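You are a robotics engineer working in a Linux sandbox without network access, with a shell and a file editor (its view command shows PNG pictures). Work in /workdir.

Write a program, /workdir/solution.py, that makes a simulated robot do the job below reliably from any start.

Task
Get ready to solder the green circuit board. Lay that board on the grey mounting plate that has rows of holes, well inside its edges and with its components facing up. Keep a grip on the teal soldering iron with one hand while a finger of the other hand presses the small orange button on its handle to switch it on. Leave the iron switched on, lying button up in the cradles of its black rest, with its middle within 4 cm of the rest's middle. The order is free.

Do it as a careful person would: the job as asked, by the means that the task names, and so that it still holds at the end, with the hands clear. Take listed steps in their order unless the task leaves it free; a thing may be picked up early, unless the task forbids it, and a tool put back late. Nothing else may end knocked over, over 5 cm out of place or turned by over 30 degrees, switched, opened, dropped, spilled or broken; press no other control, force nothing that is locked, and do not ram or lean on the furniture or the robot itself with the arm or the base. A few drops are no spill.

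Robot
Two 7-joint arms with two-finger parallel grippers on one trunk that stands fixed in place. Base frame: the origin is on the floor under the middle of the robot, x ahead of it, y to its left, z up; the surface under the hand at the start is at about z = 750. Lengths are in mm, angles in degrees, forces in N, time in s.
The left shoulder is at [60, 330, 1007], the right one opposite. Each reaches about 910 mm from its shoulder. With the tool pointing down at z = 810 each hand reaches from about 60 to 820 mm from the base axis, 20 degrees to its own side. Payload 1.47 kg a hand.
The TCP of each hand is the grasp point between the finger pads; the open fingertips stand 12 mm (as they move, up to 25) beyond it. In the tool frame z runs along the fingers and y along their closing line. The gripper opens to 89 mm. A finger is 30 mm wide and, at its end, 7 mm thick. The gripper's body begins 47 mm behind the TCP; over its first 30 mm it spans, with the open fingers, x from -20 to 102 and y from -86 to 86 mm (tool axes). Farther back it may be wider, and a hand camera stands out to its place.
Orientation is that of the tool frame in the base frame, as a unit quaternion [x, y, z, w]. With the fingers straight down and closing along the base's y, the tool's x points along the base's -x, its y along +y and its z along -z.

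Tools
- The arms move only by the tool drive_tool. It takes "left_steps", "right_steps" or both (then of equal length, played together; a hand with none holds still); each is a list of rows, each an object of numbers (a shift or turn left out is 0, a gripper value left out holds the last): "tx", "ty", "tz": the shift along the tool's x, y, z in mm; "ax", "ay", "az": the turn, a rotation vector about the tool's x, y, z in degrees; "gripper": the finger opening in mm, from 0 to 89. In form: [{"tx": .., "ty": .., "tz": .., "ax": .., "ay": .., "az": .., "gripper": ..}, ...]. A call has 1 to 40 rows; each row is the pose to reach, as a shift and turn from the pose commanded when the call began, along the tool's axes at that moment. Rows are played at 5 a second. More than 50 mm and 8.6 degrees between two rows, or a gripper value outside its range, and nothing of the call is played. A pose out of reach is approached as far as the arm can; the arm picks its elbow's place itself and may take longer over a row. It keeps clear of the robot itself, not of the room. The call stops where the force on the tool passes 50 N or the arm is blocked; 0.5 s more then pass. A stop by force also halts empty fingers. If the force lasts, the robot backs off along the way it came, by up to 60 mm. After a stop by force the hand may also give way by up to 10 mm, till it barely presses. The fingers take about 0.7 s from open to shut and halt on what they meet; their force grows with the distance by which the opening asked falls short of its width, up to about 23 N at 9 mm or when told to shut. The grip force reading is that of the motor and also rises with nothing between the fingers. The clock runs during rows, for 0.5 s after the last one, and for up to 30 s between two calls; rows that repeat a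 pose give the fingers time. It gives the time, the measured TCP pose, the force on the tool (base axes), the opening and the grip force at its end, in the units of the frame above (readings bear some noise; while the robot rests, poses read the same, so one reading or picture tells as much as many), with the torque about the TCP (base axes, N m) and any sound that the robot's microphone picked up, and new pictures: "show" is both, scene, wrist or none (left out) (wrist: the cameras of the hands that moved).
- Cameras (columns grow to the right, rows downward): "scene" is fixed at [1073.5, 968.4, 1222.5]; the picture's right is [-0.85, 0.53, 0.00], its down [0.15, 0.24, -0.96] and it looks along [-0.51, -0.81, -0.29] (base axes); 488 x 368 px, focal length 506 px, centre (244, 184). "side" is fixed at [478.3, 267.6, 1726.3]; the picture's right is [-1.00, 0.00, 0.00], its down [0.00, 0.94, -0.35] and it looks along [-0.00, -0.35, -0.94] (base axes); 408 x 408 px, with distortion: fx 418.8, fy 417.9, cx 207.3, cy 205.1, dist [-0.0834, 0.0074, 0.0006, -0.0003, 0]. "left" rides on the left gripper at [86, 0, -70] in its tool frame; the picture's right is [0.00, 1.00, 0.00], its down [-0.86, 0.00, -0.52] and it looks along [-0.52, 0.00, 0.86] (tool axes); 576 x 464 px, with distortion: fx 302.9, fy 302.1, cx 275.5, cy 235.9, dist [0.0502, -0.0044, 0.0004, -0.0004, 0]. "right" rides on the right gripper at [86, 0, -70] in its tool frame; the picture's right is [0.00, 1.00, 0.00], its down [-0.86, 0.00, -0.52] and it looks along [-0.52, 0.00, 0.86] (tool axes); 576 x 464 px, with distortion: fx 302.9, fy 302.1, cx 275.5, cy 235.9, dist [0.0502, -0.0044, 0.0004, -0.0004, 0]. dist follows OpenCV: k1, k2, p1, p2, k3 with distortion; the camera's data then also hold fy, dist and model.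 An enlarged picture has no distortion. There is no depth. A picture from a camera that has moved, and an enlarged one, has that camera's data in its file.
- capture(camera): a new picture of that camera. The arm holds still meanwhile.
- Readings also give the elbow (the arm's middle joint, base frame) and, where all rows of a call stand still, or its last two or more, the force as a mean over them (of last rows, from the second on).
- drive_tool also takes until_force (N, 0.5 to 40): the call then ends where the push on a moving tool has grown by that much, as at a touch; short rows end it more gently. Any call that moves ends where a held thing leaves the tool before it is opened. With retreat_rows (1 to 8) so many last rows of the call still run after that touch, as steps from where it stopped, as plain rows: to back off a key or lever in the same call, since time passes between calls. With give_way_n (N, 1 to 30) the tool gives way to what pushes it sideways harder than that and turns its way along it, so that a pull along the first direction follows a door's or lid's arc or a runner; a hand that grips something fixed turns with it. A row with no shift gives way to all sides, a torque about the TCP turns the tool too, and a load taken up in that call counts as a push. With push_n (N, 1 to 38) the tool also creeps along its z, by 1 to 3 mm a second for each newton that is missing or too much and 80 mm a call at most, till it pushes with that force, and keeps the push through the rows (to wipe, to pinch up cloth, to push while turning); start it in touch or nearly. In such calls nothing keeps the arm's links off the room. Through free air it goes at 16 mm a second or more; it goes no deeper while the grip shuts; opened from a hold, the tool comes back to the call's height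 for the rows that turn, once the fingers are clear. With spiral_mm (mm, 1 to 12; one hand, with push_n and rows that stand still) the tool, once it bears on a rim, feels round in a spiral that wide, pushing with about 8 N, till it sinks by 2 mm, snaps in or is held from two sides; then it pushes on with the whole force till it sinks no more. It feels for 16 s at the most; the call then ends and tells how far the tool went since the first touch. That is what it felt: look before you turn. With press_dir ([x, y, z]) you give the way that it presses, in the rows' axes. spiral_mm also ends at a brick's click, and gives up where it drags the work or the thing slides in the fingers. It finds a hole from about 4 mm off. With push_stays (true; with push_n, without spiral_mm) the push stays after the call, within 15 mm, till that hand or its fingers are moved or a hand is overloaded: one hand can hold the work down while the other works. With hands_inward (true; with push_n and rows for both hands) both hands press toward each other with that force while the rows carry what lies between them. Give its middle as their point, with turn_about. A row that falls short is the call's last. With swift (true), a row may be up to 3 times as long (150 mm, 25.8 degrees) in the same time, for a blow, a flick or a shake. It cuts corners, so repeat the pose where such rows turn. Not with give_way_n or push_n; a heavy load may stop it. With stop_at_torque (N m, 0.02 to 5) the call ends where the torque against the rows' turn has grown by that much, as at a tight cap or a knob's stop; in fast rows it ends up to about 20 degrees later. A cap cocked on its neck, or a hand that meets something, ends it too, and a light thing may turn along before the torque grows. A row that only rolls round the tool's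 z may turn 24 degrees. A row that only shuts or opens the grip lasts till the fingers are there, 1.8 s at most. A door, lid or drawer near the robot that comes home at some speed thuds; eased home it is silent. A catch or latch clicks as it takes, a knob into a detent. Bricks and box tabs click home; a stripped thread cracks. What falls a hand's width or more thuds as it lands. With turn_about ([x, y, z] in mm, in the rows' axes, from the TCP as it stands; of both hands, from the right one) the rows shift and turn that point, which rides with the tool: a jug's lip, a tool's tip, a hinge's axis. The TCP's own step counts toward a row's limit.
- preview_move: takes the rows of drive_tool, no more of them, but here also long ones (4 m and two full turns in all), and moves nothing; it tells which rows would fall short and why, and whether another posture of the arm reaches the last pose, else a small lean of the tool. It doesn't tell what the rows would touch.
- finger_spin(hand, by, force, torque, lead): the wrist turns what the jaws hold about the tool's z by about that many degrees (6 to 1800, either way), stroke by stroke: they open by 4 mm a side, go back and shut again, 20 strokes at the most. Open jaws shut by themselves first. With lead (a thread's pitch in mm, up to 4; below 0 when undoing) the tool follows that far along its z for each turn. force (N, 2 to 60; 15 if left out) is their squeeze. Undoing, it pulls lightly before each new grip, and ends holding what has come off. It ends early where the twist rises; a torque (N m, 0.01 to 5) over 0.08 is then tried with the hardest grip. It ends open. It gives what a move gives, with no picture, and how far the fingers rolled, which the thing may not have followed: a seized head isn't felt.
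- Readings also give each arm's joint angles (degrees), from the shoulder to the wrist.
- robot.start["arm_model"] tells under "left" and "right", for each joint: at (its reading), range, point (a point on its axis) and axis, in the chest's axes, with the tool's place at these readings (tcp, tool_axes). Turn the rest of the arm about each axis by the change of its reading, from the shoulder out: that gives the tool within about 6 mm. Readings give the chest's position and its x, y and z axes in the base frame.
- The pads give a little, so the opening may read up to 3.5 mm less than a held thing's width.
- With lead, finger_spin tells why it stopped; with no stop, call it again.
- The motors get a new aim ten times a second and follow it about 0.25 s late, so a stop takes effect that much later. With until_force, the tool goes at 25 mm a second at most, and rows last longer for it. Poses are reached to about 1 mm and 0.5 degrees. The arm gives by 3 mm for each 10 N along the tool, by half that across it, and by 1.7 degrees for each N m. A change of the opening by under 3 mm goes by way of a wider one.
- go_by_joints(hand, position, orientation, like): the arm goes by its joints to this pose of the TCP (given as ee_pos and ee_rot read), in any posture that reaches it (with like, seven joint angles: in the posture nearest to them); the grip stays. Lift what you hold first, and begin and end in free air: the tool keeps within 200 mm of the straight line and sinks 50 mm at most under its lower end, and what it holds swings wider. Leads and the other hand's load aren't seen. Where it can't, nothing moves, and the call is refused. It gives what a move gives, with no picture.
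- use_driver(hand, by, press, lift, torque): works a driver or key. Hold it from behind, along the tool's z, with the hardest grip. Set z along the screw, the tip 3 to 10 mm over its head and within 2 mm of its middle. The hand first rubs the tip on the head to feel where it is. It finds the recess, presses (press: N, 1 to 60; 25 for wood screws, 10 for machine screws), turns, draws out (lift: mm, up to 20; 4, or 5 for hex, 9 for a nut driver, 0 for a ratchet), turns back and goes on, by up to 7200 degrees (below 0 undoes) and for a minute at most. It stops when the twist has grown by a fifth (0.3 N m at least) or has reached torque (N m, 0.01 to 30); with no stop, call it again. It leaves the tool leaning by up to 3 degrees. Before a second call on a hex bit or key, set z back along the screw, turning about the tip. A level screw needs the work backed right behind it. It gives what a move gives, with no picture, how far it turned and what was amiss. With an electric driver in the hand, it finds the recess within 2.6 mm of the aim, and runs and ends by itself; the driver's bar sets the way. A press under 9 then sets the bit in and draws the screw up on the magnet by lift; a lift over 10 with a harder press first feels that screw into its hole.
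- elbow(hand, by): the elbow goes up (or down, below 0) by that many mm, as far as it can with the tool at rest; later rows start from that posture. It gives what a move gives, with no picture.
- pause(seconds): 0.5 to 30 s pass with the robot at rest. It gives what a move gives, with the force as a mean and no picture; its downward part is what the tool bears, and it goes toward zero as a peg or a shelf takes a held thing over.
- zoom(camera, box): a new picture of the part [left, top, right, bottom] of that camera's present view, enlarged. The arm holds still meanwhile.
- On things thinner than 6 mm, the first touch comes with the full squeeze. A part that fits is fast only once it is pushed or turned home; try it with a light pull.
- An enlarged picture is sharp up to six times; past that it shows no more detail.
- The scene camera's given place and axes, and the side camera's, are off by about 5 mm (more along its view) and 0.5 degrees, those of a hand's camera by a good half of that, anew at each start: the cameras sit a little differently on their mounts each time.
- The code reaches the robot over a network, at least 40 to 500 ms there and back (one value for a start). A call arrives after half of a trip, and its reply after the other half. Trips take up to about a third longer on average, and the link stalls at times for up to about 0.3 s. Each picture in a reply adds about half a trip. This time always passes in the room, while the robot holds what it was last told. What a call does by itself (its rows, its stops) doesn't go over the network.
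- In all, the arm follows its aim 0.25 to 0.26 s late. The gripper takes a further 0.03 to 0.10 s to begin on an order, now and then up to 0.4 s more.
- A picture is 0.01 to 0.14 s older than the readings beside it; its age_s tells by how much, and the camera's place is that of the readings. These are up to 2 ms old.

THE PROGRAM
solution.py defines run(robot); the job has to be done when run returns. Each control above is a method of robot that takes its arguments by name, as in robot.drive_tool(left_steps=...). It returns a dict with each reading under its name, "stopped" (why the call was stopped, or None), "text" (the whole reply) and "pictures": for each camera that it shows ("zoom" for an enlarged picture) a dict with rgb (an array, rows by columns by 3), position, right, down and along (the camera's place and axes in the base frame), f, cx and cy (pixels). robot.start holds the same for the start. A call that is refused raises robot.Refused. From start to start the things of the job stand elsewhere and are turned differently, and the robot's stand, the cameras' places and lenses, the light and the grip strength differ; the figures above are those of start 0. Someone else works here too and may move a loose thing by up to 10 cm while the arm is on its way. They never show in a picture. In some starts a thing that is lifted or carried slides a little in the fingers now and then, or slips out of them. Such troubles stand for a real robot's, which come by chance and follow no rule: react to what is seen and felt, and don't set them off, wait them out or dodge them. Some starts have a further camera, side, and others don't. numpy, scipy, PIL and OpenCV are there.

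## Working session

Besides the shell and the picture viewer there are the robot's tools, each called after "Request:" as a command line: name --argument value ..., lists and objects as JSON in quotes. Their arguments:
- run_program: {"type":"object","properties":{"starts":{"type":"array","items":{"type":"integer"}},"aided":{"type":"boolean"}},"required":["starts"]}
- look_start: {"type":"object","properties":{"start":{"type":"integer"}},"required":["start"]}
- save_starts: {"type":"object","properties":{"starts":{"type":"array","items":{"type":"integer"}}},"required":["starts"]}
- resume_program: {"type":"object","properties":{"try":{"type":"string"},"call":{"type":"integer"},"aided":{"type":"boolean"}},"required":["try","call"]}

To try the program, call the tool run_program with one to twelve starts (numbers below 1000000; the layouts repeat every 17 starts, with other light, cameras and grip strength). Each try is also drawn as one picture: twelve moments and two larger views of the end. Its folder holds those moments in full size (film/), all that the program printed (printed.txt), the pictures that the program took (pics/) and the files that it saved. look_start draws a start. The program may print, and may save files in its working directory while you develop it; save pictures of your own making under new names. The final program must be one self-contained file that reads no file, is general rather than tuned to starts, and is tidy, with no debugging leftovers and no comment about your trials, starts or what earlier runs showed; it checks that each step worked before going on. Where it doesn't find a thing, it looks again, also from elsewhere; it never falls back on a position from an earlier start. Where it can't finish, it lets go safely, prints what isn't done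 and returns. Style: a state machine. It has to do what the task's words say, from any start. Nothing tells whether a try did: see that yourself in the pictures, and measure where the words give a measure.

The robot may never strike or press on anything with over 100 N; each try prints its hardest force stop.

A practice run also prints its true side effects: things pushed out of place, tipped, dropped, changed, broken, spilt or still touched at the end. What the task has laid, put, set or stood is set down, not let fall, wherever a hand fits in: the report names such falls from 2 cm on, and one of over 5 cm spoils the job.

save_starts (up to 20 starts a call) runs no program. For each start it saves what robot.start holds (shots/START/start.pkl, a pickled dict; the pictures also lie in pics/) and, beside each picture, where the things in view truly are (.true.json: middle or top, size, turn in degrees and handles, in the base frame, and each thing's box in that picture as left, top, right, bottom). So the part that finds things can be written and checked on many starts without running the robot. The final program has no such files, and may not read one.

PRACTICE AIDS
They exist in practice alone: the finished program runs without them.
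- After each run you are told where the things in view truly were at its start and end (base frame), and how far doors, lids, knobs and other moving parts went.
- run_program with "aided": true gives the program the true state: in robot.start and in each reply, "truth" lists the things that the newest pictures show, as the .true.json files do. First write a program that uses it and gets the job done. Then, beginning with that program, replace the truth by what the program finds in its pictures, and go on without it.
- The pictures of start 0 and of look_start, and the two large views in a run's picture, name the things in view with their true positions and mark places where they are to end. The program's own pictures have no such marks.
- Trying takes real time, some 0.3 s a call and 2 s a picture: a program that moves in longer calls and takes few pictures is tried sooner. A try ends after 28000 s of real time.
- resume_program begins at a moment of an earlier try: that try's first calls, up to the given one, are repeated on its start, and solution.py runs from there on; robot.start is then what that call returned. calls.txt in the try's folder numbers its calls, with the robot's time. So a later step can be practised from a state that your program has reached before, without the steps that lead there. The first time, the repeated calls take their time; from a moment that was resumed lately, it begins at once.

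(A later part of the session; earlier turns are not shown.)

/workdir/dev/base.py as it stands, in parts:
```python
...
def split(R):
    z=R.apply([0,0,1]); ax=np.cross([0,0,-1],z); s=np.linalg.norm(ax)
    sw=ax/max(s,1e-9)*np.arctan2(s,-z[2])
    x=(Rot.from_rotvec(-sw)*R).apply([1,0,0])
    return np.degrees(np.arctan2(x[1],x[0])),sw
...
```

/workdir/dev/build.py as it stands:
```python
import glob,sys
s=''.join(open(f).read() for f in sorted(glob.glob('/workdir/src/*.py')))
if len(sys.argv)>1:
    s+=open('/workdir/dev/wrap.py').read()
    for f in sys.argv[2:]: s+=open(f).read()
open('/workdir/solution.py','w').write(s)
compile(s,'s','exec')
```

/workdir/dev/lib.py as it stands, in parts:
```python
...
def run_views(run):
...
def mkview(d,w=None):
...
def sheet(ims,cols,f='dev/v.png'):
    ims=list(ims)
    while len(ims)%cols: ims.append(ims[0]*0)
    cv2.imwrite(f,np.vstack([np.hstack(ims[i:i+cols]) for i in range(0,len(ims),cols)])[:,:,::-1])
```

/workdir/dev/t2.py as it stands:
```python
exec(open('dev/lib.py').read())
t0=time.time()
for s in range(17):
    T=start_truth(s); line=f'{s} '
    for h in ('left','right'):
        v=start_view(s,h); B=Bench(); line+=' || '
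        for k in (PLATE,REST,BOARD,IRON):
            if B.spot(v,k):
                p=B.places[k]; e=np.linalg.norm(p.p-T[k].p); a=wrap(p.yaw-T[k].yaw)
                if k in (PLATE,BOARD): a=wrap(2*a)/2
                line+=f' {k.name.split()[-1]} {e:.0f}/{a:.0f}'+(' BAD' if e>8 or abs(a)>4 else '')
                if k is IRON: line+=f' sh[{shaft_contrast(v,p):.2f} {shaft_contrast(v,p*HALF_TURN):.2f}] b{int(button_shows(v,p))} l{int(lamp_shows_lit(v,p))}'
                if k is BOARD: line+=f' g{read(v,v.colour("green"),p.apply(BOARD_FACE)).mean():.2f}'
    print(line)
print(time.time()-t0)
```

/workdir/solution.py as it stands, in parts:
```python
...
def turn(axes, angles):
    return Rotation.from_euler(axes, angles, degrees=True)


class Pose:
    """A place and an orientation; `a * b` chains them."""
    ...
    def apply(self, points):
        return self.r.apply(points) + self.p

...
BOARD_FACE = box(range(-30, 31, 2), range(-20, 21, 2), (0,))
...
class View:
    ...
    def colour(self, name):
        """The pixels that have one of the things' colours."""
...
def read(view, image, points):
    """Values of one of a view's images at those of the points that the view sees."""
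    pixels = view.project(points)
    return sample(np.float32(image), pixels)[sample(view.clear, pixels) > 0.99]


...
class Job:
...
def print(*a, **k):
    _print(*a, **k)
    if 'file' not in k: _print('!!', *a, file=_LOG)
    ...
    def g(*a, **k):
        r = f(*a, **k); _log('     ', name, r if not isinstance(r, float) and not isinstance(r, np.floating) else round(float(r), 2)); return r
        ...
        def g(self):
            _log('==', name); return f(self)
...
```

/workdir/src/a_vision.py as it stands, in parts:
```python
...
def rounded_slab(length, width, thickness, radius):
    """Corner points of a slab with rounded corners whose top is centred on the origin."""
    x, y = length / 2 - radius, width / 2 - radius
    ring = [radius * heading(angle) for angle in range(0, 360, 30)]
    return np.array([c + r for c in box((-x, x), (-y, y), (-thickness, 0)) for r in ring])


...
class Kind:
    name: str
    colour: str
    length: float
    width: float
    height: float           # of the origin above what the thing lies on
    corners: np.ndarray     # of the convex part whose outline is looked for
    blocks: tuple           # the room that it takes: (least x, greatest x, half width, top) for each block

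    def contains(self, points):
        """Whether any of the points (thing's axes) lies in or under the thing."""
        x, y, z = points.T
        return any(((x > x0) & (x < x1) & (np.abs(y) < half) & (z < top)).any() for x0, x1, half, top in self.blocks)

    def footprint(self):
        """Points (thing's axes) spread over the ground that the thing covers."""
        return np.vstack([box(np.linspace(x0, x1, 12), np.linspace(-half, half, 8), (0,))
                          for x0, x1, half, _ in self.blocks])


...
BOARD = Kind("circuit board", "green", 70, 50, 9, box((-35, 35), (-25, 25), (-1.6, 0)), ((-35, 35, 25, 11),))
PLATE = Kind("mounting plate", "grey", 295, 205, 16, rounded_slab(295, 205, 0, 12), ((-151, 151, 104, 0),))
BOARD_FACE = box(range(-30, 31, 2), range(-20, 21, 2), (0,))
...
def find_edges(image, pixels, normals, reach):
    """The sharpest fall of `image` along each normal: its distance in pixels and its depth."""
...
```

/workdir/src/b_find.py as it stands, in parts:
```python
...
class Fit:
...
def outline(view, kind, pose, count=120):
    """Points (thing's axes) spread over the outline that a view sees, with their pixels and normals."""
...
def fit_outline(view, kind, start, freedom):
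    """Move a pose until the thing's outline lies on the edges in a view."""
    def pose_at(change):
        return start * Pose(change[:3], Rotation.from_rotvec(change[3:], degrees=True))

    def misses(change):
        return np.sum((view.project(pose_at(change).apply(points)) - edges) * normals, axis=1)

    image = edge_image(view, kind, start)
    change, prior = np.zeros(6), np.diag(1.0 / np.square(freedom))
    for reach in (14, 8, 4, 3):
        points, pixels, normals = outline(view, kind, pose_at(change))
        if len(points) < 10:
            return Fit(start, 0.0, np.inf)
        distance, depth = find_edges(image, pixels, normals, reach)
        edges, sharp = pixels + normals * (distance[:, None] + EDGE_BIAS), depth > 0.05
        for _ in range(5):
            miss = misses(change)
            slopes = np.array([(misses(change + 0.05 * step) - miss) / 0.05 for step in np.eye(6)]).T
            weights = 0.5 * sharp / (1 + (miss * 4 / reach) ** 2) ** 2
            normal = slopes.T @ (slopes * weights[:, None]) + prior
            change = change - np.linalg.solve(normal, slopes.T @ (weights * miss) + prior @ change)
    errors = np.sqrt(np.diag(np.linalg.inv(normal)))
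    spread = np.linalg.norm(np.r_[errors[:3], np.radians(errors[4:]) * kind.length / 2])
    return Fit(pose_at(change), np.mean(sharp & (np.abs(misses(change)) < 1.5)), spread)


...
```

View /workdir/dev/v.png

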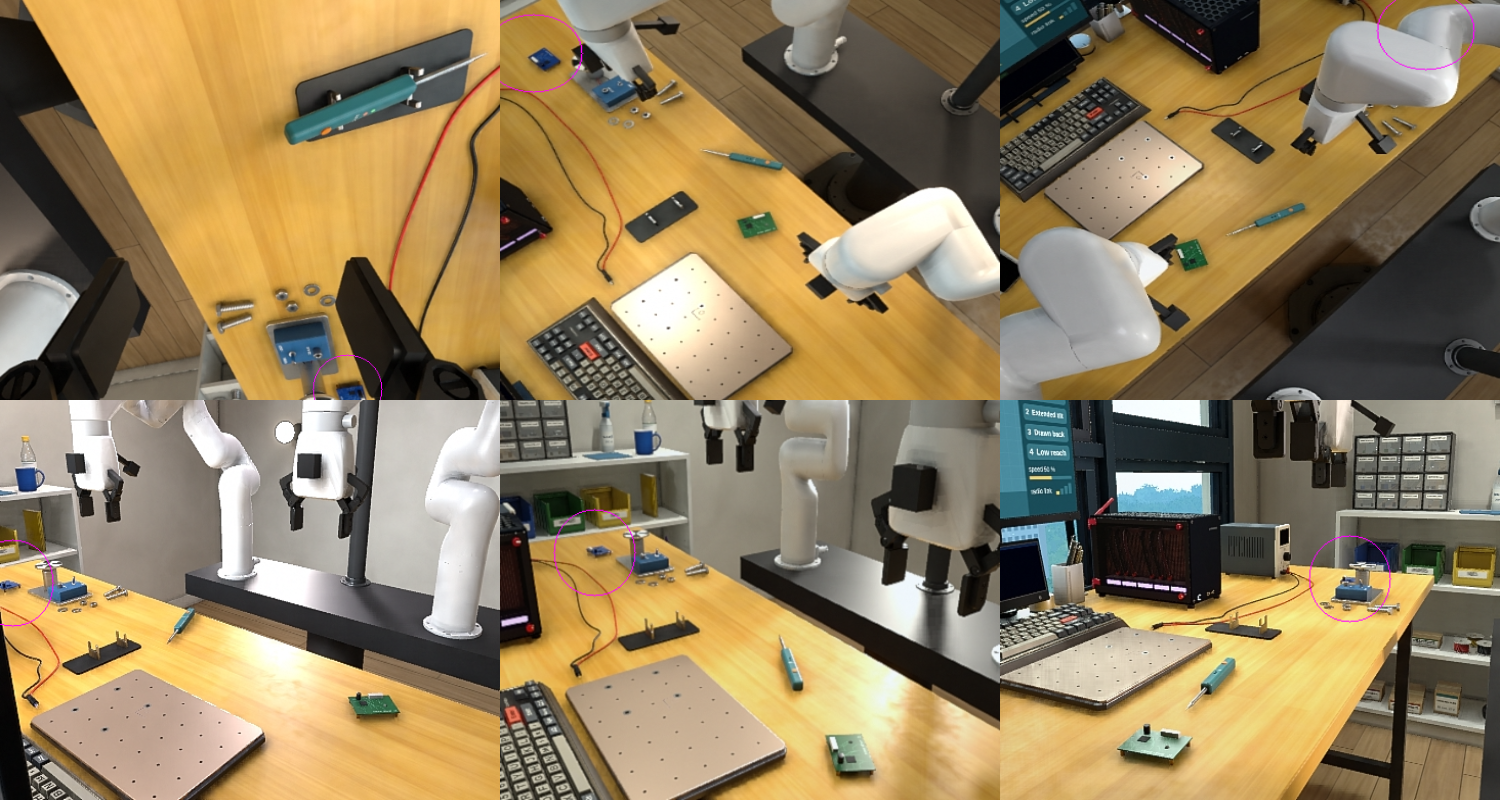

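```bash
cd /workdir && python3 dev/build.py && awk 'length>120{print FILENAME": "FNR": "length}' solution.py; (python3 -m pyflakes solution.py || true) 2>&1 | head; python3 - <<'EOF'
import ast,re,collections
s=open('/workdir/solution.py').read(); t=ast.parse(s)
names=set()
for n in ast.walk(t):
    if isinstance(n,(ast.FunctionDef,ast.ClassDef)): names.add(n.name)
    if isinstance(n,ast.Name) and isinstance(n.ctx,ast.Store): names.add(n.id)
    if isinstance(n,ast.Attribute) and isinstance(n.ctx,ast.Store): names.add(n.attr)
    if isinstance(n,ast.alias): names.add(n.asname or n.name)
print([n for n in sorted(names) if len(re.findall(r'\b'+re.escape(n)+r'\b',s))<2])
EOF
cat > dev/t13.py <<'EOF'
exec(open('dev/lib.py').read())
import re
for run in sys.argv[1:]:
    run=os.path.basename(run); L=open(f'runs/{run}/log.txt').read().split('\n'); D=run_views(run)
    m={k:[] for k in ('plate','rest','board','iron','hand')}; n=None; best={}; g=[]; last={}
    for l in L:
        a=re.match(r'\s+#(\d+) capture',l)
        if a: n=int(a[1])
        a=re.match(r'\s+fit (\w+) (\w+) m=([\d.]+) sp=([\d.inf]+) \[(.*?)\] \[(.*?)\]',l)
        if a and n:
            k='hand' if a[2]=='hand' else a[1]; mm=float(a[3])-(0.08 if a[2]=='loose' else 0)
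            if mm>best.get((n,k),(0,))[0] and float(a[4])<6 or k=='hand':
                best[n,k]=(mm,Pose(np.array(a[5].split(),float),turn('ZYX',np.array(a[6].split(),float))))
        if 'components_show' in l:
            v=mkview(D[n]); g.append(round(float(read(v,v.colour('green'),best[n,'board'][1].apply(BOARD_FACE)).mean()),2))
    for (n,k),(mm,_) in best.items(): m[k].append(round(mm,2))
    print(run,{k:sorted(v)[:3] for k,v in m.items()},'green',g)
EOF
python3 dev/t13.py runs/019_*
```

```text
python3.13: No module named pyflakes
['__mul__', 'check_board', 'check_iron', 'give_up', 'lay_board', 'lay_iron', 'pick_board', 'pick_iron', 'recover', 'roll_iron', 'shift_iron', 'survey', 'switch_on']
019_start17 {'plate': [0.79, 0.79, 0.8], 'rest': [0.93, 0.99, 1.0], 'board': [1.0, 1.0, 1.0], 'iron': [0.94, 0.95, 0.95], 'hand': [0.97, 0.97, 0.97]} green [0.87, 0.88, 0.89]
019_start18 {'plate': [0.7, 0.73, 0.82], 'rest': [0.93, 1.0, 1.0], 'board': [0.94, 1.0, 1.0], 'iron': [0.97, 0.97, 0.98], 'hand': [0.94, 0.94, 0.96]} green [0.89, 0.91]
019_start19 {'plate': [0.8, 0.81], 'rest': [0.93, 1.0, 1.0], 'board': [0.94, 0.95, 1.0], 'iron': [0.97, 0.97, 0.97], 'hand': [0.95, 0.95, 0.95]} green [0.88, 0.87]
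019_start20 {'plate': [0.79, 0.8], 'rest': [0.93, 1.0, 1.0], 'board': [1.0, 1.0, 1.0], 'iron': [0.97, 0.98, 1.0], 'hand': [0.94, 0.94, 0.94]} green [0.83, 0.82]
019_start21 {'plate': [0.97, 1.0, 1.0], 'rest': [0.88, 0.93, 1.0], 'board': [0.96, 0.96, 1.0], 'iron': [0.93, 0.97, 1.0], 'hand': [0.96, 0.96, 0.97]} green [0.95, 0.82, 0.81]
019_start22 {'plate': [0.79, 0.8], 'rest': [0.94, 1.0, 1.0], 'board': [1.0, 1.0, 1.0], 'iron': [0.98, 0.98, 0.98], 'hand': [0.94, 0.96, 0.96]} green [0.86, 0.87]Traceback (most recent call last):
  File "/workdir/dev/t13.py", line 15, in <module>
    v=mkview(D[n]); g.append(round(float(read(v,v.colour('green'),best[n,'board'][1].apply(BOARD_FACE)).mean()),2))
                                                                  ~~~~^^^^^^^^^^^
KeyError: (14, 'board')
```

```bash
cd /workdir && head -60 runs/019_start23/log.txt | grep -v mount | cut -c1-140; cat > dev/t14.py <<'EOF'
exec(open('dev/lib.py').read())
import re
ims=[]
for run in ('019_start18','019_start17','019_start23'):
    L=open(f'runs/{run}/log.txt').read().split('\n'); D=run_views(run); n=None; seen=set()
    for l in L:
        a=re.match(r'\s+#(\d+) capture',l)
        if a: n=int(a[1])
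        a=re.match(r'\s+fit plate (\w+) m=([\d.]+) sp=([\d.inf]+) \[(.*?)\] \[(.*?)\]',l)
        if a and n and n not in seen and len(seen)<2:
            seen.add(n); v=mkview(D[n]); P=Pose(np.array(a[4].split(),float),turn('ZYX',np.array(a[5].split(),float)))
            pts,pix,nor=outline(v,PLATE,P); dist,dep=find_edges(v.paleness,pix,nor,3); im=v.raw.copy()
            for p,d,e in zip(pix,dist,dep): cv2.circle(im,tuple(np.rint(p).astype(int)),2,(0,255,0) if e>0.05 and abs(d)<1.5 else (255,0,0) if e>0.05 else (0,0,255),-1)
            cv2.putText(im,f'{run} {n} {a[2]}',(5,20),0,.6,(255,255,255),2); ims.append(cv2.resize(im,None,fx=.9,fy=.9))
sheet(ims,3)
EOF
python3 dev/t14.py
```

```text
== SURVEY
     fit plate flat m=0.96 sp=0.8 [725.5 151.5 766. ] [89.4 -0.  -0. ] 
     fit rest flat m=0.44 sp=1.6 [913.3 446.  754. ] [90.9  0.  -0. ] 
     fit rest flat m=0.26 sp=3.5 [872.5 274.3 754. ] [91.1  0.   0. ] 
     fit rest flat m=0.84 sp=1.3 [766.5 496.9 754. ] [12.8 -0.   0. ] 
      cradle_contrast 0.0
      cradle_contrast 0.01
      cradle_contrast 0.01
     fit board flat m=1.00 sp=0.4 [495.5 309.1 759. ] [118.4   0.   -0. ] 
     fit rest flat m=1.00 sp=0.6 [ 619.7 -110.6  754. ] [-0.2 -0.   0. ] 
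      cradle_contrast 0.25
      cradle_contrast 0.03
      cradle_contrast 0.25
     fit iron flat m=0.99 sp=0.6 [531.9   1.  759. ] [26.3 -0.   0. ] 
      button_shows False
      button_shows True
== PICK_BOARD
  #1 t=9 right n=34 [413.1, -385.7, 967.7] j7=-18.4 w=89.1 F=[-0.1, 0.4, 0.1]  
  #2 t=10 right n=3 [410.1, -399.5, 967.6] j7=-10.7 w=89.1 F=[0.3, 0.0, -0.1]  
  #4 t=16 left n=25 [495.3, 309.3, 850.1] j7=-69.3 w=88.8 F=[-0.6, -0.5, 0.2]  
  #5 capture left
     fit board flat m=1.00 sp=0.3 [495.3 309.9 759. ] [118.3   0.    0. ] 
  #6 t=17 left n=3 [494.8, 310.9, 802.8] j7=-79.3 w=71.7 F=[-0.4, -0.2, 0.1]  
  #7 capture left
     fit board flat m=0.00 sp=44.2 [495.3 309.9 759. ] [118.3   0.    0. ] 
     fit board flat m=0.81 sp=0.3 [563.7 347.8 759. ] [118.  -0.   0.] 
     fit board loose m=0.83 sp=1.3 [563.7 347.9 758.9] [118.1  -0.3   0.1] 
     fit board loose m=0.83 sp=1.3 [563.7 347.9 758.9] [118.1  -0.3   0.1] 
     fit board flat m=0.27 sp=0.5 [558.8 327.5 775. ] [117.8   0.    0. ] 
     fit board loose m=0.72 sp=2.5 [563.6 346.8 760.3] [118.   -0.2   1.7] 
     fit board loose m=0.81 sp=1.2 [563.7 347.9 758.9] [118.1  -0.3   0.1] 
!! PICK_BOARD: the circuit board isn't where it was
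== RECOVER
  #8 t=19 left n=3 [494.5, 310.7, 860.5] j7=-65.7 w=71.7 F=[1.4, -0.2, -0.5]  
== CHECK_BOARD
  #10 t=23 left n=14 [646.0, 171.9, 988.6] j7=-19.6 w=89.1 F=[-0.5, -0.2, -1.2]  
  #11 capture left
     fit plate flat m=0.79 sp=0.5 [725.3 154.2 766. ] [90. -0.  0.] 
     fit plate flat m=0.79 sp=0.5 [725.3 154.2 766. ] [90. -0.  0.] 
     fit board flat m=1.00 sp=1.3 [561.9 348.4 759. ] [118.7   0.   -0. ] 
      components_show False
  #13 t=26 left n=10 [515.6, 346.7, 876.0] j7=-15.0 w=89.1 F=[-0.1, -0.3, -0.2]  
  #14 capture left
      components_show True
== PICK_BOARD
  #16 t=30 left n=15 [562.1, 348.6, 849.7] j7=-82.2 w=89.1 F=[0.0, 0.1, -0.3]  
  #17 capture left
     fit board flat m=1.00 sp=0.3 [563.6 347.2 759. ] [118.1   0.   -0. ] 
  #18 t=32 left n=3 [562.4, 347.3, 801.8] j7=-86.6 w=72.1 F=[-0.3, 0.4, -0.3]  
  #19 capture left
     fit board flat m=1.00 sp=0.2 [563.4 347.3 759. ] [118.1  -0.   -0. ] 
  #20 t=35 left n=11 [563.0, 347.7, 774.9] j7=-88.8 w=72.1 F=[-0.2, 0.0, 0.8] 3 
  #21 t=37 left n=3 [563.1, 347.6, 775.2] j7=-88.9 w=50.4 F=[-0.1, 0.4, 0.7]  
  #23 t=39 left n=5 [564.2, 347.0, 817.3] j7=-85.4 w=50.4 F=[0.4, -0.4, -0.6]  
```

View /workdir/dev/v.png

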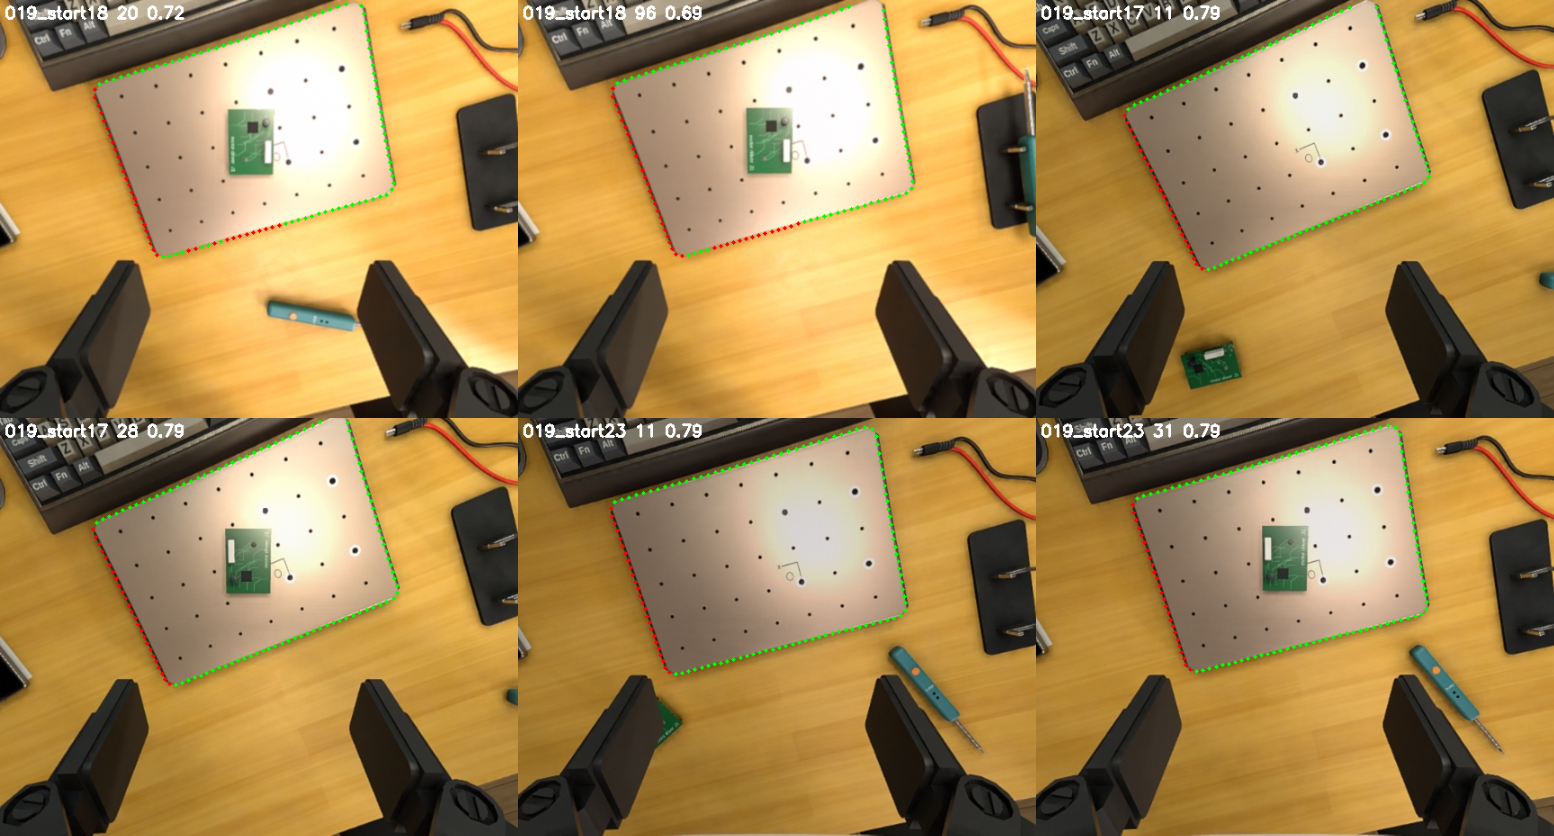

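```bash
cd /workdir && python3 - <<'EOF'
p='src/a_vision.py'; s=open(p).read()
s=s.replace("""for each block

    def contains""","""for each block
    slack: float = 1.5      # pixels by which the outline that is seen may differ

    def contains""")
s=s.replace("rounded_slab(295, 205, 0, 12), ((-151, 151, 104, 0),))","rounded_slab(295, 205, 0, 12), ((-151, 151, 104, 0),), 3.5)")
open(p,'w').write(s)
p='src/b_find.py'; s=open(p).read()
s=s.replace("(np.abs(misses(change)) < 1.5)","(np.abs(misses(change)) < kind.slack)"); open(p,'w').write(s)
EOF
python3 dev/t2.py | sed -E 's/ sh\[[^]]*\] b. l.//g; s/ g0\.[0-9]+//g'; python3 dev/build.py && awk 'length>120{print FILENAME": "FNR": "length}' solution.py; python3 dev/build.py dev
```

```text
0  ||  plate 4/0 rest 2/0 board 1/-0 ||  plate 8/1 rest 3/0 iron 3/0
1  ||  plate 3/-0 board 1/-0 iron 2/-0 ||  plate 5/0 rest 0/0 iron 3/1
2  ||  plate 4/-0 rest 3/-0 board 1/0 iron 2/-0 ||  plate 5/0 rest 2/-0 iron 1/-0
3  ||  plate 4/-0 board 1/0 ||  plate 2/-0 rest 1/-0 board 2/0 iron 1/-0
4  ||  plate 5/-0 rest 4/0 board 2/-0 iron 3/-0 ||  plate 8/0 rest 3/-0 iron 3/-0
5  ||  plate 6/0 board 3/-0 iron 3/-0 ||  plate 3/0 rest 1/-0 iron 1/-0
6  ||  plate 2/-0 rest 1/-0 board 1/1 iron 1/0 ||  plate 4/-1 rest 2/-0 iron 2/1
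7  ||  plate 1/0 board 1/0 iron 1/0 ||  plate 4/1 rest 0/0 iron 2/0
8  ||  plate 4/0 board 0/1 iron 2/-0 ||  plate 3/1 rest 0/0 iron 2/-0
9  ||  plate 5/-0 rest 4/-0 board 3/-0 ||  rest 1/-0 board 1/-0 iron 0/-0
10  ||  plate 3/-0 board 1/0 iron 2/0 ||  plate 8/-0 rest 4/0 iron 3/0
11  ||  plate 4/0 board 2/0 iron 2/-0 ||  plate 5/1 rest 2/-0 board 2/0 iron 3/0
12  ||  rest 2/-0 board 1/-0 iron 2/-1 ||  rest 1/-0 iron 1/0
13  ||  plate 1/0 rest 1/-0 board 1/-0 iron 0/0 ||  plate 3/0 rest 1/-0 board 0/-0 iron 1/0
14  ||  plate 2/-0 board 1/0 ||  plate 5/0 rest 2/-0 iron 1/0
15  ||  plate 4/0 board 3/0 ||  plate 6/-0 rest 4/-0 iron 2/0
16  ||  plate 3/0 rest 2/-0 board 1/0 ||  rest 2/0 iron 1/-0
16.555805206298828
```

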